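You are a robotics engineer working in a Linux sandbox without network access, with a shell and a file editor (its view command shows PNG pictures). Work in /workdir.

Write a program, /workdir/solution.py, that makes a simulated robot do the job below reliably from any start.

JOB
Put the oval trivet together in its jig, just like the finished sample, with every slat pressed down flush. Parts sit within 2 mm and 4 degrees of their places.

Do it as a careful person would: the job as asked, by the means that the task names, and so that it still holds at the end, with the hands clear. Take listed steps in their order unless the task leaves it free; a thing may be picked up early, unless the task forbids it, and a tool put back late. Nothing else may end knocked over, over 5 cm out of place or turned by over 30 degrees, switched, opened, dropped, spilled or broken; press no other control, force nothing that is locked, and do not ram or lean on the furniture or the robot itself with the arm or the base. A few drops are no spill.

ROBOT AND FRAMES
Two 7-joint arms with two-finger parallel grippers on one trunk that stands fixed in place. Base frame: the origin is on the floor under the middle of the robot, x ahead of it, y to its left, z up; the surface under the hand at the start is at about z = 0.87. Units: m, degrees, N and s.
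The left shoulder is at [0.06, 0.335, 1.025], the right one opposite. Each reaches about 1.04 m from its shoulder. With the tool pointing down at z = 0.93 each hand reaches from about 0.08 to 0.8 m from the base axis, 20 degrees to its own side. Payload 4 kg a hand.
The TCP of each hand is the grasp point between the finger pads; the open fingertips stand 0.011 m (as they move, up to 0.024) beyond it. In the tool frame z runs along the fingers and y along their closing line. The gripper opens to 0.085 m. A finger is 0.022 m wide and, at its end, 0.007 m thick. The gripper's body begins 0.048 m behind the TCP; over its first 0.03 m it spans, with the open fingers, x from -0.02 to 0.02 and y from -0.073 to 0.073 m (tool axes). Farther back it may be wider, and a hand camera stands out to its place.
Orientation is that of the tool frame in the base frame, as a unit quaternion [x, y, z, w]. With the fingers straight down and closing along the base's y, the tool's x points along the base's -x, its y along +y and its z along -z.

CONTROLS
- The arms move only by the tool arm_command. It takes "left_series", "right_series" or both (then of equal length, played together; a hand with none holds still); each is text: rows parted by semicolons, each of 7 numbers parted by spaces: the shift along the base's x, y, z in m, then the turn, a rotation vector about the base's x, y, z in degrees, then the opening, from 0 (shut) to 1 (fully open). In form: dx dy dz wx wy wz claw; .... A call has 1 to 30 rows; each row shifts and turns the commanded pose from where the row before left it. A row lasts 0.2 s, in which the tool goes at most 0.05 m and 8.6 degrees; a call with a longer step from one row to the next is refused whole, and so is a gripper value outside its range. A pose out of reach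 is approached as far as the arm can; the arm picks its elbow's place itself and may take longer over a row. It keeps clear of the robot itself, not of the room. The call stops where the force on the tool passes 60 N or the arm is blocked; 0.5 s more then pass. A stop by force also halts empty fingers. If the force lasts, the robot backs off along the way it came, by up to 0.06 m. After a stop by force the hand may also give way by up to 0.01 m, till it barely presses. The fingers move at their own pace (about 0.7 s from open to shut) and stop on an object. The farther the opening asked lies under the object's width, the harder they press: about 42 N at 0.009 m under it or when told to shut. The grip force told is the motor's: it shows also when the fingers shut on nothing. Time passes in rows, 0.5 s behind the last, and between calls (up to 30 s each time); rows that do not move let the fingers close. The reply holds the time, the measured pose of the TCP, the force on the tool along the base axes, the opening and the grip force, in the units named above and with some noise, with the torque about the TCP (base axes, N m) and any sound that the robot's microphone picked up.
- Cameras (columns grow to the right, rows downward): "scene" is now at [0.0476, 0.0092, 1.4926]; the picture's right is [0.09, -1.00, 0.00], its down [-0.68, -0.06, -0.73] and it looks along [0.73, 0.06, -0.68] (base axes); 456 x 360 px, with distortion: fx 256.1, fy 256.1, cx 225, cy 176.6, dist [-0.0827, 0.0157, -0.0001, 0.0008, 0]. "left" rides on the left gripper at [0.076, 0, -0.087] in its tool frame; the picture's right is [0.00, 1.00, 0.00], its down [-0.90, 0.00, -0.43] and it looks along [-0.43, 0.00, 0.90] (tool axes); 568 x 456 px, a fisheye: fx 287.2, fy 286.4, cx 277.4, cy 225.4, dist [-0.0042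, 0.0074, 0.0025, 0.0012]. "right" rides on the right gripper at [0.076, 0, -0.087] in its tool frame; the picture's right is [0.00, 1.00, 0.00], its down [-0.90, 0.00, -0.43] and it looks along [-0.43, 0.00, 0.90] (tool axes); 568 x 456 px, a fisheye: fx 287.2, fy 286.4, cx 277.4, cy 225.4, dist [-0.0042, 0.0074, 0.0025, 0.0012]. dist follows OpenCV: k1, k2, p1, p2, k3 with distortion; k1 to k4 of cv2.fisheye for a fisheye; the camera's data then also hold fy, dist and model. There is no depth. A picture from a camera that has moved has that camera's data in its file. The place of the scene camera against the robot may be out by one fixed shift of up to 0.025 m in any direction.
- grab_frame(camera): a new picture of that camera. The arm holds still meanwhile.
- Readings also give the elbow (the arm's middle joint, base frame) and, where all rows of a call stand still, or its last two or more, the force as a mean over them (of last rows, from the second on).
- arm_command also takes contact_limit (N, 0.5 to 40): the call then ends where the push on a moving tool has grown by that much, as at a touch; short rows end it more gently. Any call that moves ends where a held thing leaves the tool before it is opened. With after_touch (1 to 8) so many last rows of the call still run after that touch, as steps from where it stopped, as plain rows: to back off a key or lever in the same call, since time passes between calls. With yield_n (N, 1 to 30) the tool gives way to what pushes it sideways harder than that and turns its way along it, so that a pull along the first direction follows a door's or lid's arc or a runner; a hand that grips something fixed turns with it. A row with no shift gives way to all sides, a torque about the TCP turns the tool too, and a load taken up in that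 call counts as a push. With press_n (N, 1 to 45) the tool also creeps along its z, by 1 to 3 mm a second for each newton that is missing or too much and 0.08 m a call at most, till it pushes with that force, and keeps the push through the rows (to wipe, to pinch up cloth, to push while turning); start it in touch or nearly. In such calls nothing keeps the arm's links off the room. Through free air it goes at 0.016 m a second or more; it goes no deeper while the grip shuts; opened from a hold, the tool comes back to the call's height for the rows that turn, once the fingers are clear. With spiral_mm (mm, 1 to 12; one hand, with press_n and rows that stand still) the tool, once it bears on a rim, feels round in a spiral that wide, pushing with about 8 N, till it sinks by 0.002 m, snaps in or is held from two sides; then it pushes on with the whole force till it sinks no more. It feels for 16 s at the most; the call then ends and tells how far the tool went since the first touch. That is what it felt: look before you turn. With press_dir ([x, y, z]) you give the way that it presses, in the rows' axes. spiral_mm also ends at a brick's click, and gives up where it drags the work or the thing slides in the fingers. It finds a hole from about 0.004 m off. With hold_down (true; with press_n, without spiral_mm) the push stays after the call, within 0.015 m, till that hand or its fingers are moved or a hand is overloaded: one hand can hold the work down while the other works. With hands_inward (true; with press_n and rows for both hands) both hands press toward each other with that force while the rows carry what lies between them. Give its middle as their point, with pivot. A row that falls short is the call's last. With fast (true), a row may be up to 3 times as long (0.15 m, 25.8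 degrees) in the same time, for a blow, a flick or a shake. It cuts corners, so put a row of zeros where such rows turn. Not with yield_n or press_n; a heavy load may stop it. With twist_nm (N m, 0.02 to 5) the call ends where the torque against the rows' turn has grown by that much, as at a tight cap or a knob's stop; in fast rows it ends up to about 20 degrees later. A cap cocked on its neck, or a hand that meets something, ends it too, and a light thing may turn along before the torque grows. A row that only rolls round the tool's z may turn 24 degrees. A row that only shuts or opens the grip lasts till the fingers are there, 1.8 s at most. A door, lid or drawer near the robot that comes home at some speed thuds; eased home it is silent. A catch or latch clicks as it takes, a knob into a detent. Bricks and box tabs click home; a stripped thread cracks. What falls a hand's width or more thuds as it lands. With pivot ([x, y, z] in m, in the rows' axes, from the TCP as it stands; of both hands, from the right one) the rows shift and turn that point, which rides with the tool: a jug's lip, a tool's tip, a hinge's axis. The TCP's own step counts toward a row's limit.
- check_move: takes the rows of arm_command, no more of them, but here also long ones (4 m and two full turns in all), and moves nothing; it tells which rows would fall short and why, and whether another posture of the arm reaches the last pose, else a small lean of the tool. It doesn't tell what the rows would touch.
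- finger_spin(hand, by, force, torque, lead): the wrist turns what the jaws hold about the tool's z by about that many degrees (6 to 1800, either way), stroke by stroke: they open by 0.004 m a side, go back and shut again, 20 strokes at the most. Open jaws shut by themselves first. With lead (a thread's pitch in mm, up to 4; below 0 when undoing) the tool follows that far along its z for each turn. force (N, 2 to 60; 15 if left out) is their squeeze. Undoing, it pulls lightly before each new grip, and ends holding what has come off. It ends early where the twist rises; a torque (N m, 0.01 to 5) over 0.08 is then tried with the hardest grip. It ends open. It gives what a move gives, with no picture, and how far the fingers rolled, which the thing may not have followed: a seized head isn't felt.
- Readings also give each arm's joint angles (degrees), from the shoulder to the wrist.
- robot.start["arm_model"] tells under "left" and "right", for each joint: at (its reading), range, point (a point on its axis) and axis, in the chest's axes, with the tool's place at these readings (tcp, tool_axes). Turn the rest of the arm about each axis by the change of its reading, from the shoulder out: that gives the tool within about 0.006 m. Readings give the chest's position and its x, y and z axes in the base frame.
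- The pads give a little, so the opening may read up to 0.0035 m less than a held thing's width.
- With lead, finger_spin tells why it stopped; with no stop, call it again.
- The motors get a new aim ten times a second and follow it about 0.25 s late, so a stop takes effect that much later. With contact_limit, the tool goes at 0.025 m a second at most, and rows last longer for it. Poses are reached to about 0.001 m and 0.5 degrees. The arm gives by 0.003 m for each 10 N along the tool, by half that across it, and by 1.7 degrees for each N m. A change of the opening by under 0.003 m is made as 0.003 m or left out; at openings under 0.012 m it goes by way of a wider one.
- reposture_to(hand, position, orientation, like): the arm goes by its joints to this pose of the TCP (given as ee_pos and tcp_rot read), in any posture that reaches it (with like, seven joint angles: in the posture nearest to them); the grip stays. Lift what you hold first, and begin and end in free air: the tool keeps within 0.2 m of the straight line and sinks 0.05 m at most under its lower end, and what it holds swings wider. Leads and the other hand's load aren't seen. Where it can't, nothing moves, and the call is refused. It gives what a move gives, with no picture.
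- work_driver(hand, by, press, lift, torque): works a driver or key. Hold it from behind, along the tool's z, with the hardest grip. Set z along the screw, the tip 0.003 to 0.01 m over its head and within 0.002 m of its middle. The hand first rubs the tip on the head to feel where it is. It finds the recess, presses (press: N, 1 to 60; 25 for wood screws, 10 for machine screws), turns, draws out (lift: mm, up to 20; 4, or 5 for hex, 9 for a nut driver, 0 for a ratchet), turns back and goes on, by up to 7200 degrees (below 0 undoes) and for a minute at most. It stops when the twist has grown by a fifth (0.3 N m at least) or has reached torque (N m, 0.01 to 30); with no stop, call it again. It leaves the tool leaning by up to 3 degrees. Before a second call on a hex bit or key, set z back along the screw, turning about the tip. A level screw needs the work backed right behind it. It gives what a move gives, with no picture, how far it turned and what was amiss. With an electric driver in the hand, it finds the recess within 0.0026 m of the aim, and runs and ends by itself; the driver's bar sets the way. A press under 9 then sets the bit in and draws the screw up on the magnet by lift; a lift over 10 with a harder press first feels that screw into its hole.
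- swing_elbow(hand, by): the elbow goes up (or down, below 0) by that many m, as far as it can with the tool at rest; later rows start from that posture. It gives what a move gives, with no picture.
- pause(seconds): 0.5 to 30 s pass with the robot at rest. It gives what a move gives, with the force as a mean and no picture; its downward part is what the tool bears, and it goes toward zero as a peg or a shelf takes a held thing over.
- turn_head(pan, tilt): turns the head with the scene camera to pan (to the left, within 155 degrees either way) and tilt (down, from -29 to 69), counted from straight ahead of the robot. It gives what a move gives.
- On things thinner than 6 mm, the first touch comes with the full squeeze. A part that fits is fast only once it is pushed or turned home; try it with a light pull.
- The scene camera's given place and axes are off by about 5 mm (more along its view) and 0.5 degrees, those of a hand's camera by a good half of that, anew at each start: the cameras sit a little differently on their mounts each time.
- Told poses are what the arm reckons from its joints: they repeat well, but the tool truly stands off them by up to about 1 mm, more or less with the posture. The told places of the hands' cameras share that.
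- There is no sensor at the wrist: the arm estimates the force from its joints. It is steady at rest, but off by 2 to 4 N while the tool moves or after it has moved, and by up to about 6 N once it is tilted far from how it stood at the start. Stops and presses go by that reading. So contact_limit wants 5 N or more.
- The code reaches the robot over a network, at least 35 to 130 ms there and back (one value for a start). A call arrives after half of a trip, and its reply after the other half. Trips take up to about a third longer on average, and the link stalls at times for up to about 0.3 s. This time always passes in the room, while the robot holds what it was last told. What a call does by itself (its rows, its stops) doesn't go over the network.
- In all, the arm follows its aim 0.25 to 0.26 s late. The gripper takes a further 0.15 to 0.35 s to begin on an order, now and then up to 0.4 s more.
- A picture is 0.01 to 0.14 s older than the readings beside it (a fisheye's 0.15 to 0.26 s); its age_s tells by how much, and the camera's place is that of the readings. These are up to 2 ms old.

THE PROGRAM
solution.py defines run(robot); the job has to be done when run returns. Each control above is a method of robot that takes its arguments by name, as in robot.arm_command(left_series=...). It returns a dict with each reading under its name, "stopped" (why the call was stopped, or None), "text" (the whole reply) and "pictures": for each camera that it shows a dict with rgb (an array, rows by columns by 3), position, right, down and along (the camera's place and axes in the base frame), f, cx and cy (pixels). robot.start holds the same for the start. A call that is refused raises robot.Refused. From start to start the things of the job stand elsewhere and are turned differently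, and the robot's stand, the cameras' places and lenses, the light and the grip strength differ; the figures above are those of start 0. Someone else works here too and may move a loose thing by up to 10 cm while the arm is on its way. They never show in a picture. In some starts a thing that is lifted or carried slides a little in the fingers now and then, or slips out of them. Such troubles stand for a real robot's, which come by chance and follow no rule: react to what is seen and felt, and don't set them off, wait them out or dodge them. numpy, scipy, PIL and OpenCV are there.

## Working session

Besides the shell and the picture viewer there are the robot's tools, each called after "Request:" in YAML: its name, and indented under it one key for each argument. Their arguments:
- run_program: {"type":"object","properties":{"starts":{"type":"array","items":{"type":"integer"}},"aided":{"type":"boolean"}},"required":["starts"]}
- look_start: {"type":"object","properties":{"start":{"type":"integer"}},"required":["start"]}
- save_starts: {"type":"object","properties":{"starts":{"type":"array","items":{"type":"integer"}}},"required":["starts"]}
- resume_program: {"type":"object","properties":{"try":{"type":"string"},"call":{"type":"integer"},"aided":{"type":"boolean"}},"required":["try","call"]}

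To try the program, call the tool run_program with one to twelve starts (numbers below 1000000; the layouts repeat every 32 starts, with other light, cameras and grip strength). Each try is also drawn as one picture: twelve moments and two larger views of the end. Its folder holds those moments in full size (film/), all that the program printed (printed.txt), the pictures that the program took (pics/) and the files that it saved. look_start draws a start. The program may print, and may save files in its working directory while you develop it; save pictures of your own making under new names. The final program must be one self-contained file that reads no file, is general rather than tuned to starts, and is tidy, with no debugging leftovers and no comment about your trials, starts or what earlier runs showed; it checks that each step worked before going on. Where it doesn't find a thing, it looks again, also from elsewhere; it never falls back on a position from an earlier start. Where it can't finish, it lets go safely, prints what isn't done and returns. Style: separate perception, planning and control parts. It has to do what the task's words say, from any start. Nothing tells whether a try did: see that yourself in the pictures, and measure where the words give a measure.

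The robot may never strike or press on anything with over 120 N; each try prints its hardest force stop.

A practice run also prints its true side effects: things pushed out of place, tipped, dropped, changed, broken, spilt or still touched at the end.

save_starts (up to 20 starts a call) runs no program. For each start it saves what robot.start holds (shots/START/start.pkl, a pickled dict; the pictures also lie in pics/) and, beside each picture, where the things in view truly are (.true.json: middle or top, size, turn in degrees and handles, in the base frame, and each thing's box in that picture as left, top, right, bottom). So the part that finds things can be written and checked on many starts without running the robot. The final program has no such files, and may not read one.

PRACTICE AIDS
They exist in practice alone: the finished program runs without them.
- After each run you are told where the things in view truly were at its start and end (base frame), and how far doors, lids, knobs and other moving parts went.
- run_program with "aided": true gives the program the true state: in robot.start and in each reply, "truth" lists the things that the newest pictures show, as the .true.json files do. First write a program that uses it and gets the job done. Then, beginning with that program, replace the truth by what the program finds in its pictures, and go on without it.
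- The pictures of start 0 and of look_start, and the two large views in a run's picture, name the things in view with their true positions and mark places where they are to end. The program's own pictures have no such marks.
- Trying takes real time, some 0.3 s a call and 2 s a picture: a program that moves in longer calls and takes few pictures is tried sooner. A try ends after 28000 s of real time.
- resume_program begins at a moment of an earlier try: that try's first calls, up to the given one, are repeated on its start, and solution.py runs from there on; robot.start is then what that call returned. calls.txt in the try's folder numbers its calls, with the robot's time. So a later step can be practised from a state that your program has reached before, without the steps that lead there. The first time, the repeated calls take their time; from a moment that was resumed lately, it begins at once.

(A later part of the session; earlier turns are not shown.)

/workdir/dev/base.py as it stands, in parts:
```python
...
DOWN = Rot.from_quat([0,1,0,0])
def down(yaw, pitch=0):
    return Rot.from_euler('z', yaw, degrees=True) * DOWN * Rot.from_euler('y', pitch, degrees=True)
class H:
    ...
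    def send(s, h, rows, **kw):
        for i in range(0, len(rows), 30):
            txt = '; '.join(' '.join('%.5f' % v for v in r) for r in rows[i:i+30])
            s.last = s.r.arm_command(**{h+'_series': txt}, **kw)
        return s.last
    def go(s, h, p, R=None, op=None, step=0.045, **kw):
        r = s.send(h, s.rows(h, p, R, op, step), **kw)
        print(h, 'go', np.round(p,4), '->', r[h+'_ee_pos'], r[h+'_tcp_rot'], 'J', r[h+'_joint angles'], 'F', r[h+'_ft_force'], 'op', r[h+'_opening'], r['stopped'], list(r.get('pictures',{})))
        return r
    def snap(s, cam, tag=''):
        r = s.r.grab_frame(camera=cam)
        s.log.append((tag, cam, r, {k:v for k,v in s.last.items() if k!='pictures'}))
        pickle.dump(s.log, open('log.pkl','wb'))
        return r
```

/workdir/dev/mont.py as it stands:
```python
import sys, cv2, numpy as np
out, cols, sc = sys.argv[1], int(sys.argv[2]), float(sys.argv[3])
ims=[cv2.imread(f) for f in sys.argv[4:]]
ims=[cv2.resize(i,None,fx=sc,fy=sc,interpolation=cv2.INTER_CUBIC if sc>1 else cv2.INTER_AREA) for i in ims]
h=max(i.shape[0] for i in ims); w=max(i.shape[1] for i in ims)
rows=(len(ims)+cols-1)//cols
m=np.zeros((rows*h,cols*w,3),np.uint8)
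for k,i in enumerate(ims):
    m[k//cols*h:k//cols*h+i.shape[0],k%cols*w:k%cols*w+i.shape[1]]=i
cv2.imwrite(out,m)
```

View /workdir/v/a.png

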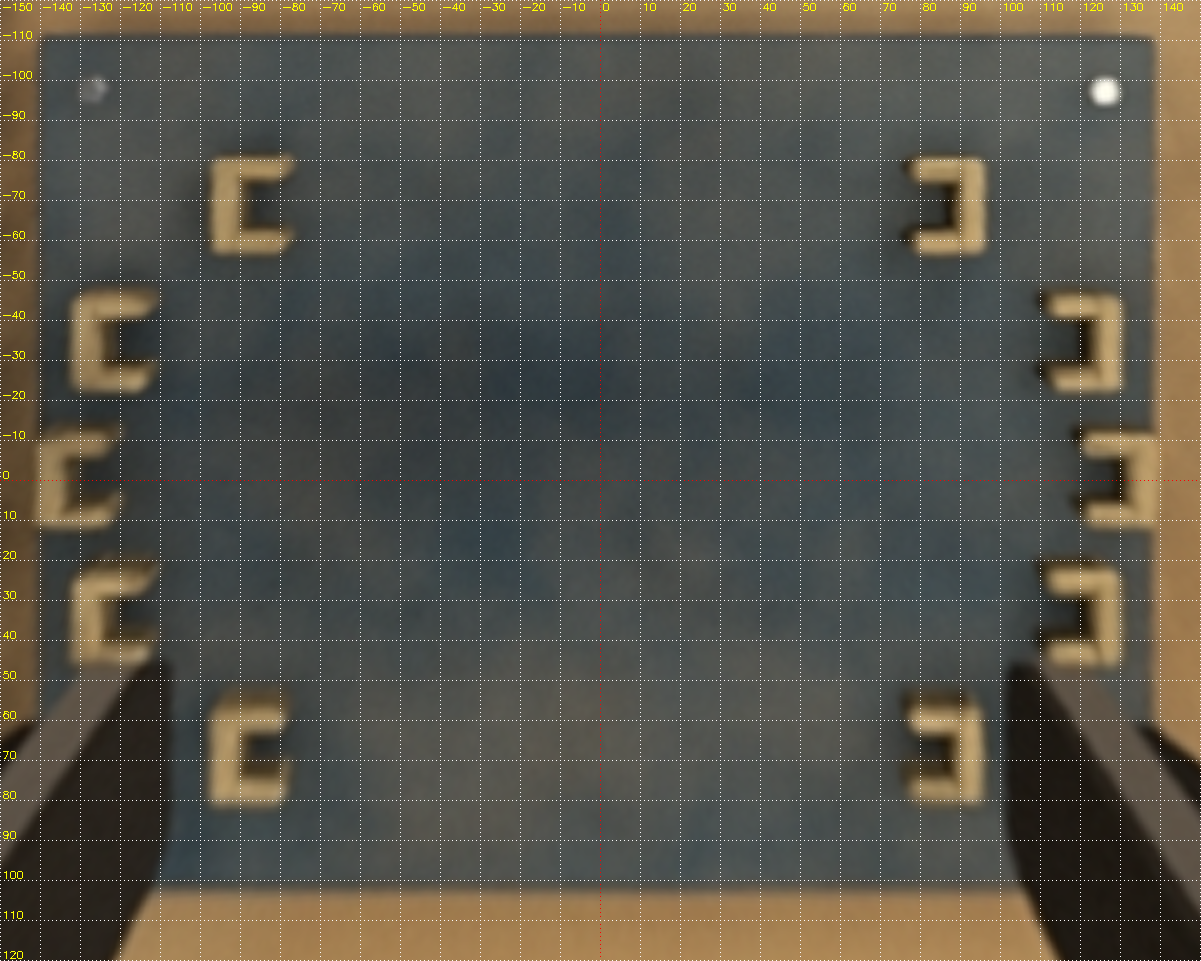

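View /workdir/v/b.png

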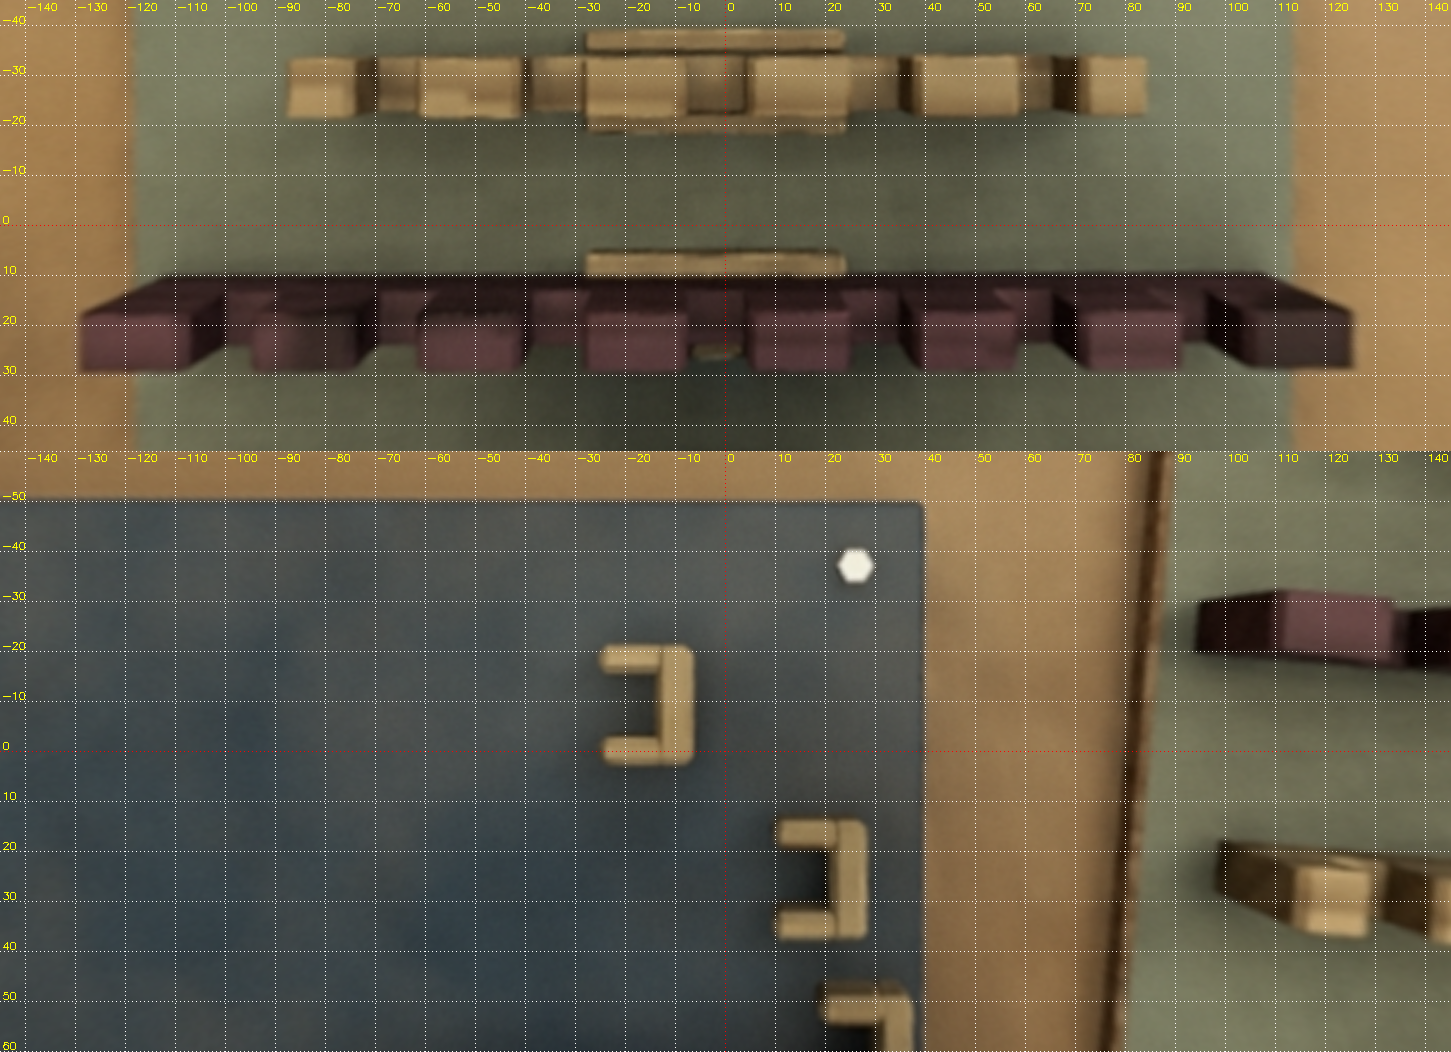

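```bash
cd /workdir
python3 -c "
import pickle,numpy as np
from scipy.spatial.transform import Rotation as R
np.set_printoptions(precision=4,suppress=True)
for tag,cam,r,last in pickle.load(open('runs/003_start0/log.pkl','rb')):
    if cam=='scene': continue
    p=r['pictures'][cam]; Rt=R.from_quat(last[cam+'_tcp_rot']); Rc=R.from_matrix(np.array([p['right'],p['down'],p['along']]).T)
    print(cam, Rt.inv().apply(p['position']-last[cam+'_ee_pos']), (Rt.inv()*Rc).as_euler('xyz',degrees=True), p['age_s'])
for i in range(6):
    last=pickle.load(open(f'shots/{i}/start.pkl','rb'))
    for cam in ('left','right'):
        p=last['pictures'][cam]; Rt=R.from_quat(last[cam+'_tcp_rot']); Rc=R.from_matrix(np.array([p['right'],p['down'],p['along']]).T)
        print(i,cam, Rt.inv().apply(p['position']-last[cam+'_ee_pos']), (Rt.inv()*Rc).as_euler('xyz',degrees=True), p['f'],p['fy'],p['cx'],p['cy'],p['dist'],p['rgb'].shape)
print(r['taken'])
"
```

```text
left [ 0.077   0.0001 -0.0866] [-25.4674   0.1355  90.0488] 0.203
right [ 0.075  -0.0002 -0.0866] [-25.506    0.0488  90.0136] 0.208
right [ 0.0747 -0.0002 -0.0867] [-25.4484   0.0426  90.0336] 0.196
right [ 0.0752 -0.001  -0.0866] [-25.4653   0.0554  89.9888] 0.192
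left [ 0.0775 -0.0001 -0.0871] [-25.5319  -0.0291  90.1477] 0.174
left [ 0.077  -0.0004 -0.0869] [-25.4427   0.1245  89.9396] 0.205
left [ 0.0772 -0.0003 -0.0865] [-25.4554   0.0122  90.0538] 0.183
left [ 0.0767 -0.0005 -0.0872] [-25.467    0.0384  89.9979] 0.201
left [ 0.0769 -0.0009 -0.0867] [-25.3587   0.0684  90.112 ] 0.177
left [ 0.0768 -0.0007 -0.0866] [-25.4047   0.007   90.0311] 0.175
left [ 0.0773 -0.0002 -0.087 ] [-25.5383   0.0757  89.98  ] 0.204
0 left [ 0.0771  0.     -0.0869] [-25.499    0.032   90.0597] 287.2 286.4 277.4 225.4 [-0.0042  0.0074  0.0025  0.0012] (456, 568, 3)
0 right [ 0.075  -0.0004 -0.0865] [-25.499    0.0618  90.0494] 287.2 286.4 277.4 225.4 [-0.0042  0.0074  0.0025  0.0012] (456, 568, 3)
1 left [ 0.0767 -0.0005 -0.0868] [-25.5229   0.0102  90.0374] 287.2 286.4 277.4 225.4 [-0.0042  0.0074  0.0025  0.0012] (456, 568, 3)
1 right [ 0.075   0.0008 -0.0867] [-25.5811   0.0566  90.0235] 287.2 286.4 277.4 225.4 [-0.0042  0.0074  0.0025  0.0012] (456, 568, 3)
2 left [ 0.0768  0.0001 -0.0869] [-25.5281  -0.0324  90.1365] 287.2 286.4 277.4 225.4 [-0.0042  0.0074  0.0025  0.0012] (456, 568, 3)
2 right [ 0.0753 -0.0008 -0.0867] [-25.5741  -0.0246  90.0288] 287.2 286.4 277.4 225.4 [-0.0042  0.0074  0.0025  0.0012] (456, 568, 3)
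3 left [ 0.0763  0.0007 -0.0865] [-25.4658  -0.0983  89.9623] 287.2 286.4 277.4 225.4 [-0.0042  0.0074  0.0025  0.0012] (456, 568, 3)
3 right [ 0.0766 -0.0013 -0.0866] [-25.4735  -0.0752  89.9658] 287.2 286.4 277.4 225.4 [-0.0042  0.0074  0.0025  0.0012] (456, 568, 3)
4 left [ 0.0767 -0.0003 -0.0867] [-25.4863  -0.0569  90.0008] 287.2 286.4 277.4 225.4 [-0.0042  0.0074  0.0025  0.0012] (456, 568, 3)
4 right [ 0.0751 -0.0006 -0.0865] [-25.4735  -0.0475  90.0292] 287.2 286.4 277.4 225.4 [-0.0042  0.0074  0.0025  0.0012] (456, 568, 3)
5 left [ 0.0771 -0.0004 -0.0864] [-25.5042   0.0173  90.0232] 287.2 286.4 277.4 225.4 [-0.0042  0.0074  0.0025  0.0012] (456, 568, 3)
5 right [ 0.0749  0.0002 -0.0871] [-25.4887  -0.0222  90.0471] 287.2 286.4 277.4 225.4 [-0.0042  0.0074  0.0025  0.0012] (456, 568, 3)
```

```bash
cd /workdir; cat dev/base.py > solution.py; cat >> solution.py <<'EOF'
def run(robot):
    h = H(robot)
    def still(t=0.5):
        h.last = robot.pause(seconds=t); return h.last
    def view(hand, p, R, tag, op=None):
        h.go(hand, p, R, op); still(); r = h.snap(hand, tag); return r['pictures'][hand]
    h.go('right', [0.40,-0.45,1.1], down(-20))
    h.go('left', [0.5,0.25,1.05], down(45,10))
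    view('left', [0.64,0.08,1.0], down(90,25), 'jig')
    view('left', [0.66,0.02,0.94], down(90,25), 'jig')
    view('left', [0.62,0.16,0.95], down(90,25), 'jig')
    view('left', [0.60,0.10,0.97], down(90,0), 'jig')
    view('left', [0.60,0.12,0.97], down(90,45), 'jig')
    view('left', [0.60,0.10,0.97], down(135,25), 'jig')
    view('left', [0.58,0.05,1.0], down(180,25), 'jig')
    view('left', [0.60,0.14,0.93], down(180,25), 'jig')
    view('left', [0.60,0.14,1.0], down(180,0), 'jig')
    view('left', [0.62,0.05,1.0], down(90,10), 'jig')
    view('left', [0.62,0.05,1.0], down(30,-10), 'jig')
    view('left', [0.66,0.05,0.97], down(90,25), 'jig', op=0.3)
    print('noise')
    for i in range(4):
        r = still(); p = h.snap('left','noise')['pictures']['left']; print(r['left_ee_pos'], r['left_tcp_rot'], r['left_ft_force'], p['position'], p['right'], p['down'])
    print('steps')
    for d in ([0.0002,0,0,0,0,0],[0.0002,0,0,0,0,0],[0.0002,0,0,0,0,0],[-0.0002,0,0,0,0,0],[0,0.0003,0,0,0,0],[0,-0.0003,0,0,0,0],[0,0,0,0,0,0.1],[0,0,0,0,0,0.1],[0,0,0,0,0,-0.1],[0,0,-0.01,0,0,0],[0,0,0.01,0,0,0],[0,0,0,0,0,0],[0,0,0,0,0,0]):
        r = h.send('left',[d+[0.3]]); p = h.snap('left','step')['pictures']['left']; print(d, r['left_ee_pos'], r['left_tcp_rot'], r['left_ft_force'], p['position'], p['right'], p['down'])
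    print('touch')
    h.go('left', [0.62,0.08,0.925], down(90,0), op=0); still()
    r = h.send('left', [[0,0,-0.001,0,0,0,0]]*30, contact_limit=5); print(r['text'].replace('\n',' | ')[:400], r['stopped']); r = still(); print(r['left_ee_pos'], r['left_ft_force']); h.snap('left','touch')
    for i in range(4):
        r = h.send('left', [[0,0,-0.001,0,0,0,0],[0]*7,[0]*7]); print(r['left_ee_pos'], r['left_ft_force'])
    h.go('left', [0.62,0.08,1.0], down(90,0), op=0.4)
    view('left', [0.58,0.40,1.0], down(85,25), 'board')
    view('left', [0.52,0.36,0.97], down(85,25), 'board')
    view('left', [0.64,0.44,0.97], down(85,25), 'board')
    view('left', [0.534,0.395,0.94], down(85,25), 'pre')
    view('left', [0.534,0.395,0.915], down(85,25), 'pre')
    view('left', [0.534,0.395,0.915], down(85,25), 'grip', op=0)
    view('left', [0.534,0.395,0.95], down(85,25), 'held')
    view('left', [0.592,0.055,0.95], down(90,25), 'held')
    view('left', [0.592,0.055,0.936], down(90,25), 'held')
    h.go('left', [0.592,0.055,0.96]); h.go('left', [0.534,0.395,0.96], down(85,25)); h.go('left', [0.534,0.395,0.916], step=0.01); h.go('left', [0.534,0.395,0.916], op=0.4);  h.go('left', [0.534,0.395,1.0])
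    h.go('right', [0.5,-0.3,1.05], down(-90,10))
    view('right', [0.6,-0.25,1.0], down(-90,25), 'board2', op=1)
    view('right', [0.665,-0.14,0.95], down(-90,25), 'board2')
    view('right', [0.665,-0.42,0.95], down(-90,45), 'board2')
    view('right', [0.62,-0.25,1.02], down(-180,25), 'board2')
    view('right', [0.66,-0.255,0.95], down(-180,25), 'board2', op=0.4)
    view('right', [0.60,0.03,1.0], down(-180,25), 'jig', op=1)
    view('right', [0.62,-0.02,0.97], down(-90,25), 'jig', op=1)
    view('right', [0.62,-0.02,0.97], down(-20,-10), 'jig', op=1)
EOF
```

```text
(no output)
```

Request:
run_program:
  starts: [0]
  aided: true

```text
start 0: the program ran to its end; ended at 126 s after 139 calls; force stops 0; side effects: none; picture: runs/004_start0/film.png
truly, at the start (base frame, m): short maple trivet slat middle [0.534, 0.39, 0.891], turned -95.0 degrees; purpleheart trivet slat middle [0.586, 0.386, 0.891], turned -95.0 degrees; long maple trivet slat middle [0.638, 0.381, 0.891], turned -95.0 degrees; short maple trivet slat middle [0.69, 0.377, 0.891], turned -95.0 degrees; long maple trivet slat middle [0.742, 0.373, 0.891], turned -95.0 degrees; long walnut trivet slat middle [0.665, -0.129, 0.891], turned 0.0 degrees; short walnut trivet slat middle [0.665, -0.171, 0.891], turned 0.0 degrees; cherry trivet slat middle [0.665, -0.213, 0.891], turned 0.0 degrees; padauk trivet slat middle [0.665, -0.255, 0.891], turned 0.0 degrees; short walnut trivet slat middle [0.665, -0.297, 0.891], turned 0.0 degrees; long walnut trivet slat middle [0.665, -0.339, 0.891], turned 0.0 degrees; cherry trivet slat middle [0.665, -0.381, 0.891], turned 0.0 degrees; trivet jig middle [0.66, 0.05, 0.884], turned -90.0 degrees; first trivet parts board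 middle [0.638, 0.381, 0.877], turned -95.0 degrees
truly, at the end (base frame, m): short maple trivet slat middle [0.534, 0.391, 0.891], turned -95.0 degrees; purpleheart trivet slat middle [0.586, 0.386, 0.891], turned -95.0 degrees; long maple trivet slat middle [0.638, 0.381, 0.891], turned -95.0 degrees; short maple trivet slat middle [0.69, 0.377, 0.891], turned -95.0 degrees; long maple trivet slat middle [0.742, 0.373, 0.891], turned -95.0 degrees; long walnut trivet slat middle [0.665, -0.129, 0.891], turned 0.0 degrees; short walnut trivet slat middle [0.665, -0.171, 0.891], turned 0.0 degrees; cherry trivet slat middle [0.665, -0.213, 0.891], turned 0.0 degrees; padauk trivet slat middle [0.665, -0.255, 0.891], turned 0.0 degrees; short walnut trivet slat middle [0.665, -0.297, 0.891], turned 0.0 degrees; long walnut trivet slat middle [0.665, -0.339, 0.891], turned 0.0 degrees; cherry trivet slat middle [0.665, -0.381, 0.891], turned 0.0 degrees; trivet jig middle [0.66, 0.05, 0.884], turned -90.0 degrees; first trivet parts board middle [0.638, 0.381, 0.877], turned -95.0 degrees; second trivet parts board middle [0.665, -0.255, 0.877], turned -90.0 degrees; finished sample middle [0.917, 0.105, 0.99], turned -93.0 degrees
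truly, parts that move: standing dowel slides from 0 (shut) to 21 (open) mm: 0 at the start, 0 to 0 on the way, 0 at the end
0.69, 0.155, 0.152] J [11.6, 39.6, -6.1, 75.8, -23.4, 59.5, 84.9] F [0.2, -0.3, 1.2] op 0.012 None []
left go [0.592 0.055 0.96 ] -> [0.592, 0.0551, 0.9591] [0.691, -0.69, 0.153, 0.152] J [11.8, 38.2, -6.0, 73.8, -22.8, 62.7, 83.3] F [-0.3, -1.4, -0.8] op 0.012 None []
left go [0.534 0.395 0.96 ] -> [0.5354, 0.3945, 0.9607] [-0.659, 0.72, -0.148, -0.158] J [-23.9, 34.5, -3.2, 80.2, -21.1, 77.5, 123.0] F [0.2, 0.3, -1.2] op 0.012 None []
left go [0.534 0.395 0.916] -> [0.5336, 0.3939, 0.9167] [-0.659, 0.72, -0.147, -0.159] J [-24.3, 37.2, -3.7, 84.2, -21.3, 71.3, 125.3] F [0.9, -0.6, 0.8] op 0.012 None []
left go [0.534 0.395 0.916] -> [0.5333, 0.397, 0.9158] [-0.659, 0.72, -0.147, -0.159] J [-24.5, 37.3, -3.7, 84.2, -21.3, 71.2, 125.6] F [1.4, -3.0, 2.6] op 0.0341 None []
left go [0.534 0.395 1.   ] -> [0.5336, 0.3953, 1.0005] [-0.66, 0.72, -0.147, -0.157] J [-24.5, 32.2, -4.2, 76.5, -20.3, 82.9, 120.4] F [-0.3, -0.1, -1.4] op 0.0341 None []
right go [ 0.5  -0.3   1.05] -> [0.501, -0.2996, 1.0502] [0.706, 0.703, 0.061, -0.063] J [-18.9, 20.5, -22.8, 83.2, -2.3, 77.5, 87.7] F [-2.3, -0.1, 0.9] op 0.0852 None []
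right go [ 0.6  -0.25  1.  ] -> [0.5994, -0.25, 1.0001] [0.688, 0.694, 0.151, -0.152] J [-18.8, 37.5, -25.4, 70.7, -10.0, 74.2, 91.5] F [-1.5, 0.8, 1.1] op 0.0852 None []
right go [ 0.665 -0.14   0.95 ] -> [0.6656, -0.1402, 0.9497] [0.691, 0.691, 0.152, -0.152] J [-4.4, 48.8, -23.3, 58.2, -7.5, 70.8, 81.5] F [-1.0, 1.0, 1.5] op 0.0852 None []
right go [ 0.665 -0.42   0.95 ] -> [0.6651, -0.4203, 0.9494] [0.654, 0.651, 0.272, -0.271] J [-35.5, 64.6, -30.7, 38.1, -15.4, 96.0, 107.5] F [-1.0, 2.0, -0.3] op 0.0852 None []
right go [ 0.62 -0.25  1.02] -> [0.6205, -0.2507, 1.0206] [0.976, 0.002, 0.218, -0.005] J [27.6, 20.7, 24.6, 92.9, -9.2, 43.2, -0.8] F [-0.3, 0.8, -0.7] op 0.0852 None []
right go [ 0.66  -0.255  0.95 ] -> [0.6603, -0.2542, 0.9497] [0.977, -0.003, 0.215, 0.003] J [23.4, 30.1, 21.7, 92.0, -12.8, 35.5, 1.7] F [-0.3, 0.7, 0.0] op 0.0336 None []
right go [0.6  0.03 1.  ] -> [0.6, 0.0293, 0.9999] [0.976, 0.0, 0.219, 0.001] J [58.1, 37.0, 31.2, 72.1, -4.4, 54.0, -33.8] F [-0.3, 1.9, 1.0] op 0.0852 None []
right go [ 0.62 -0.02  0.97] -> [0.6199, -0.0196, 0.9702] [0.688, 0.692, 0.152, -0.154] J [11.3, 43.7, -13.6, 62.1, -15.3, 66.8, 74.9] F [-1.3, -0.2, 1.5] op 0.0852 None []
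right go [ 0.62 -0.02  0.97] -> [0.6209, -0.0192, 0.9704] [0.171, 0.981, -0.015, 0.086] J [26.9, 45.7, -13.9, 53.7, 18.7, 76.5, 120.3] F [0.1, 0.9, 0.3] op 0.0852 None []
```

```bash
cd /workdir; sed -n '/^noise/,/^left go \[0.62 0.08 1/p' runs/004_start0/printed.txt | cut -c1-420 | sed 's/  */ /g'; python3 -c "
import pickle,cv2,numpy as np
L=pickle.load(open('runs/004_start0/log.pkl','rb'))
print([(i,l[0]) for i,l in enumerate(L) if l[0] not in('noise','step')])
ims=[L[i][2]['pictures'][L[i][1]]['rgb'][...,::-1] for i in (1,4,34,35,37,38)]
cv2.imwrite('v/a.png',np.vstack([np.hstack(ims[:3]),np.hstack(ims[3:])]))
"
```

```text
noise
[0.6599, 0.0498, 0.9701] [-0.69, 0.69, -0.153, -0.154] [0.8, -1.2, 1.2] [0.6592 0.0174 1.0809] [-1. 0.002 0.002] [0.002 1. 0.0072]
[0.6599, 0.0498, 0.9701] [-0.69, 0.69, -0.153, -0.154] [0.7, -1.2, 1.2] [0.6592 0.0174 1.0809] [-1. 0.0019 0.002 ] [0.002 1. 0.0072]
[0.6599, 0.0498, 0.9701] [-0.69, 0.69, -0.153, -0.154] [0.7, -1.3, 1.2] [0.6592 0.0174 1.0809] [-1. 0.002 0.0021] [0.002 1. 0.0072]
[0.6599, 0.0498, 0.9701] [-0.69, 0.69, -0.153, -0.154] [0.8, -1.2, 1.3] [0.6592 0.0174 1.0809] [-1. 0.002 0.002] [0.002 1. 0.0072]
steps
[0.0002, 0, 0, 0, 0, 0] [0.6599, 0.0498, 0.9701] [-0.69, 0.69, -0.153, -0.154] [0.7, -1.3, 1.2] [0.6592 0.0174 1.0809] [-1. 0.002 0.0021] [0.002 1. 0.0072]
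[0.0002, 0, 0, 0, 0, 0] [0.6599, 0.0498, 0.9701] [-0.69, 0.69, -0.153, -0.154] [0.6, -1.2, 1.3] [0.6592 0.0174 1.0809] [-1. 0.0019 0.002 ] [0.0019 1. 0.0072]
[0.0002, 0, 0, 0, 0, 0] [0.6599, 0.0498, 0.9701] [-0.69, 0.69, -0.153, -0.154] [0.8, -1.2, 1.3] [0.6592 0.0174 1.0809] [-1. 0.002 0.002] [0.002 1. 0.0072]
[-0.0002, 0, 0, 0, 0, 0] [0.6599, 0.0498, 0.9701] [-0.69, 0.69, -0.153, -0.154] [0.7, -1.2, 1.3] [0.6592 0.0174 1.0809] [-1. 0.002 0.002] [0.002 1. 0.0072]
[0, 0.0003, 0, 0, 0, 0] [0.6599, 0.0498, 0.9701] [-0.69, 0.69, -0.153, -0.154] [0.7, -1.2, 1.4] [0.6592 0.0174 1.0809] [-1. 0.002 0.0021] [0.002 1. 0.0072]
[0, -0.0003, 0, 0, 0, 0] [0.6599, 0.0498, 0.9701] [-0.69, 0.69, -0.153, -0.154] [0.7, -1.3, 1.2] [0.6592 0.0174 1.0809] [-1. 0.002 0.002] [0.002 1. 0.0072]
[0, 0, 0, 0, 0, 0.1] [0.6599, 0.0498, 0.9701] [-0.69, 0.69, -0.153, -0.154] [0.7, -1.1, 1.2] [0.6592 0.0174 1.0809] [-1. 0.002 0.002] [0.002 1. 0.0072]
[0, 0, 0, 0, 0, 0.1] [0.6599, 0.0498, 0.9701] [-0.69, 0.69, -0.153, -0.154] [0.7, -1.2, 1.2] [0.6592 0.0174 1.0809] [-1. 0.002 0.002] [0.002 1. 0.0072]
[0, 0, 0, 0, 0, -0.1] [0.6599, 0.0498, 0.9701] [-0.69, 0.69, -0.153, -0.154] [0.6, -1.3, 1.4] [0.6592 0.0174 1.0809] [-1. 0.002 0.0021] [0.002 1. 0.0072]
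[0, 0, -0.01, 0, 0, 0] [0.6601, 0.0497, 0.9598] [-0.689, 0.691, -0.154, -0.155] [1.1, 0.3, 0.6] [0.6591 0.0174 1.0709] [-1. 0.0017 0.0011] [0.0018 1. 0.0063]
[0, 0, 0.01, 0, 0, 0] [0.6596, 0.0501, 0.9701] [-0.69, 0.69, -0.153, -0.154] [0.8, -1.3, -2.4] [0.6588 0.0174 1.0809] [-1. 0.0017 0.0018] [0.0017 1. 0.0073]
[0, 0, 0, 0, 0, 0] [0.6597, 0.05, 0.9698] [-0.69, 0.69, -0.153, -0.154] [0.9, -1.3, -2.3] [0.6589 0.0174 1.0806] [-1. 0.0019 0.002 ] [0.0019 1. 0.0069]
[0, 0, 0, 0, 0, 0] [0.6597, 0.05, 0.9698] [-0.69, 0.69, -0.153, -0.154] [0.9, -1.3, -2.3] [0.6589 0.0174 1.0807] [-1. 0.0019 0.0019] [0.0019 1. 0.0069]
touch
left go [0.62 0.08 0.925] -> [0.6204, 0.0801, 0.9256] [0.708, -0.706, 0.0, 0.0] J [26.0, 47.1, 5.0, 56.9, -3.7, 76.1, 68.0] F [0.3, -1.8, -1.2] op 0.0 None []
clock: 62.0 | left_ee_pos: [0.6206, 0.0797, 0.914] | left_tcp_rot: [0.708, -0.706, -0.003, -0.001] | left_ft_force: [1.6, -2.9, 0.3] | left_ft_torque: [0.42, 0.13, 0.14] | left_opening: 0.0 | left_finger_force: 33.5 | left_joint angles: [26.1, 47.7, 4.9, 57.7, -3.5, 74.8, 67.9] | left_elbow: [0.342, 0.197, 1.3069] | right_ee_pos: [0.3995, -0.4494, 1.0998] | right_tcp_rot: [0.175, 0.985, 0.001, 0.0 stopped in row 15 (
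[0.6207, 0.0796, 0.914] [1.9, -3.2, -0.3]
[0.6207, 0.0797, 0.914] [1.5, -2.7, 1.9]
[0.6207, 0.0797, 0.914] [1.1, -2.6, 3.5]
[0.6207, 0.0797, 0.9139] [0.8, -2.4, 4.9]
[0.6207, 0.0797, 0.9139] [0.4, -2.1, 6.3]
left go [0.62 0.08 1. ] -> [0.6195, 0.0803, 0.9963] [0.708, -0.707, 0.0, 0.001] J [25.5, 45.2, 4.3, 47.6, -3.2, 87.3, 67.6] F [0.7, -1.9, -2.2] op 0.0341 None []
[(0, 'jig'), (1, 'jig'), (2, 'jig'), (3, 'jig'), (4, 'jig'), (5, 'jig'), (6, 'jig'), (7, 'jig'), (8, 'jig'), (9, 'jig'), (10, 'jig'), (11, 'jig'), (29, 'touch'), (30, 'board'), (31, 'board'), (32, 'board'), (33, 'pre'), (34, 'pre'), (35, 'grip'), (36, 'held'), (37, 'held'), (38, 'held'), (39, 'board2'), (40, 'board2'), (41, 'board2'), (42, 'board2'), (43, 'board2'), (44, 'jig'), (45, 'jig'), (46, 'jig')]
```

View /workdir/v/a.png

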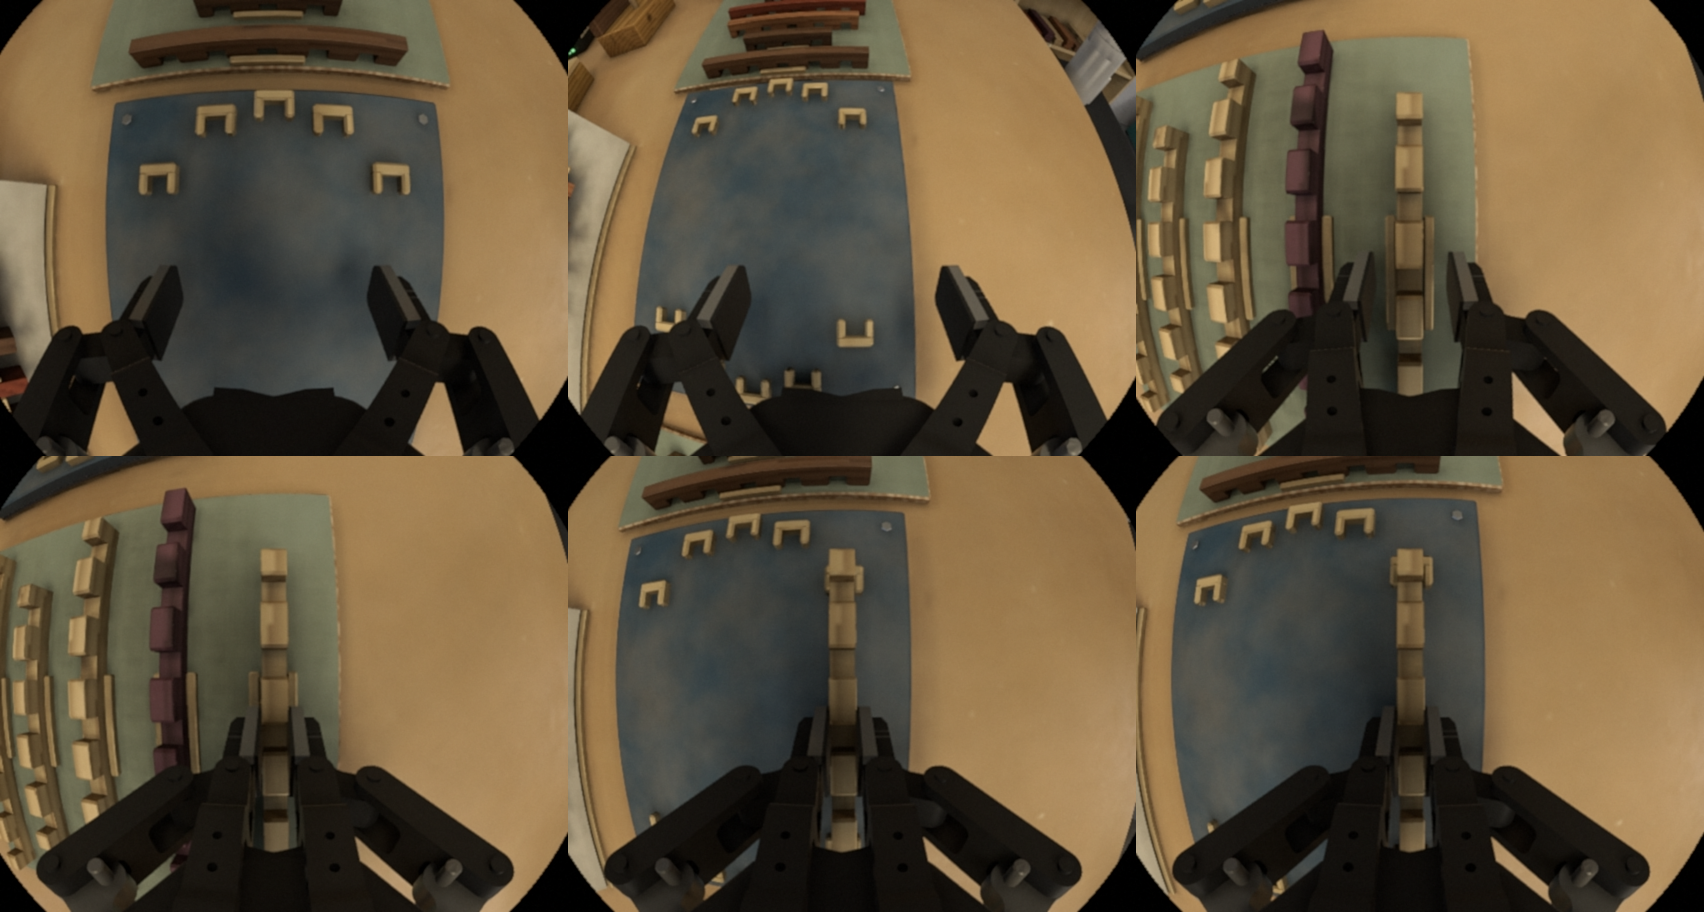

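```bash
cd /workdir; python3 -c "
import pickle,cv2,numpy as np
L=pickle.load(open('runs/004_start0/log.pkl','rb'))
def crop(i,x,y,w,h,s): return cv2.resize(L[i][2]['pictures'][L[i][1]]['rgb'][y:y+h,x:x+w,::-1],None,fx=s,fy=s,interpolation=cv2.INTER_CUBIC)
g=lambda a:(255*(a/255.)**0.7).astype(np.uint8)
r1=np.hstack([crop(29,90,100,100,80,5),crop(29,230,20,100,80,5),crop(7,230,60,100,80,5)])
r2=np.hstack([g(crop(35,225,230,100,80,5)),g(crop(37,225,230,100,80,5)),crop(38,225,80,100,80,5)])
r3=np.hstack([crop(40,130,60,300,80,5)])
cv2.imwrite('v/a.png',np.vstack([r1,r2]))
cv2.imwrite('v/b.png',np.hstack([L[i][2]['pictures'][L[i][1]]['rgb'][...,::-1] for i in (29,40,43)]))
"; grep -A3 "0.915\]" runs/004_start0/printed.txt | cut -c1-200
```

```text
left go [0.534 0.395 0.915] -> [0.534, 0.3944, 0.9143] [-0.66, 0.719, -0.147, -0.159] J [-24.7, 37.5, -4.4, 84.3, -20.9, 70.9, 124.9] F [0.0, -1.0, 0.4] op 0.0341 None []
left go [0.534 0.395 0.915] -> [0.5339, 0.3946, 0.9156] [-0.657, 0.722, -0.146, -0.159] J [-24.6, 37.4, -4.5, 84.0, -20.7, 71.2, 125.1] F [1.4, -1.3, 1.2] op 0.012 None []
left go [0.534 0.395 0.95 ] -> [0.5338, 0.3952, 0.9501] [-0.661, 0.719, -0.144, -0.16] J [-24.6, 35.2, -4.5, 80.9, -20.2, 76.2, 122.6] F [0.0, -1.2, -0.5] op 0.012 None []
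left go [0.592 0.055 0.95 ] -> [0.5922, 0.0546, 0.9504] [0.692, -0.689, 0.153, 0.153] J [11.9, 38.8, -5.7, 74.3, -23.3, 61.8, 83.7] F [0.7, 0.2, -0.3] op 0.012 None []
left go [0.592 0.055 0.936] -> [0.5927, 0.0552, 0.9358] [0.69, -0.69, 0.155, 0.152] J [11.6, 39.6, -6.1, 75.8, -23.4, 59.5, 84.9] F [0.2, -0.3, 1.2] op 0.012 None []
```

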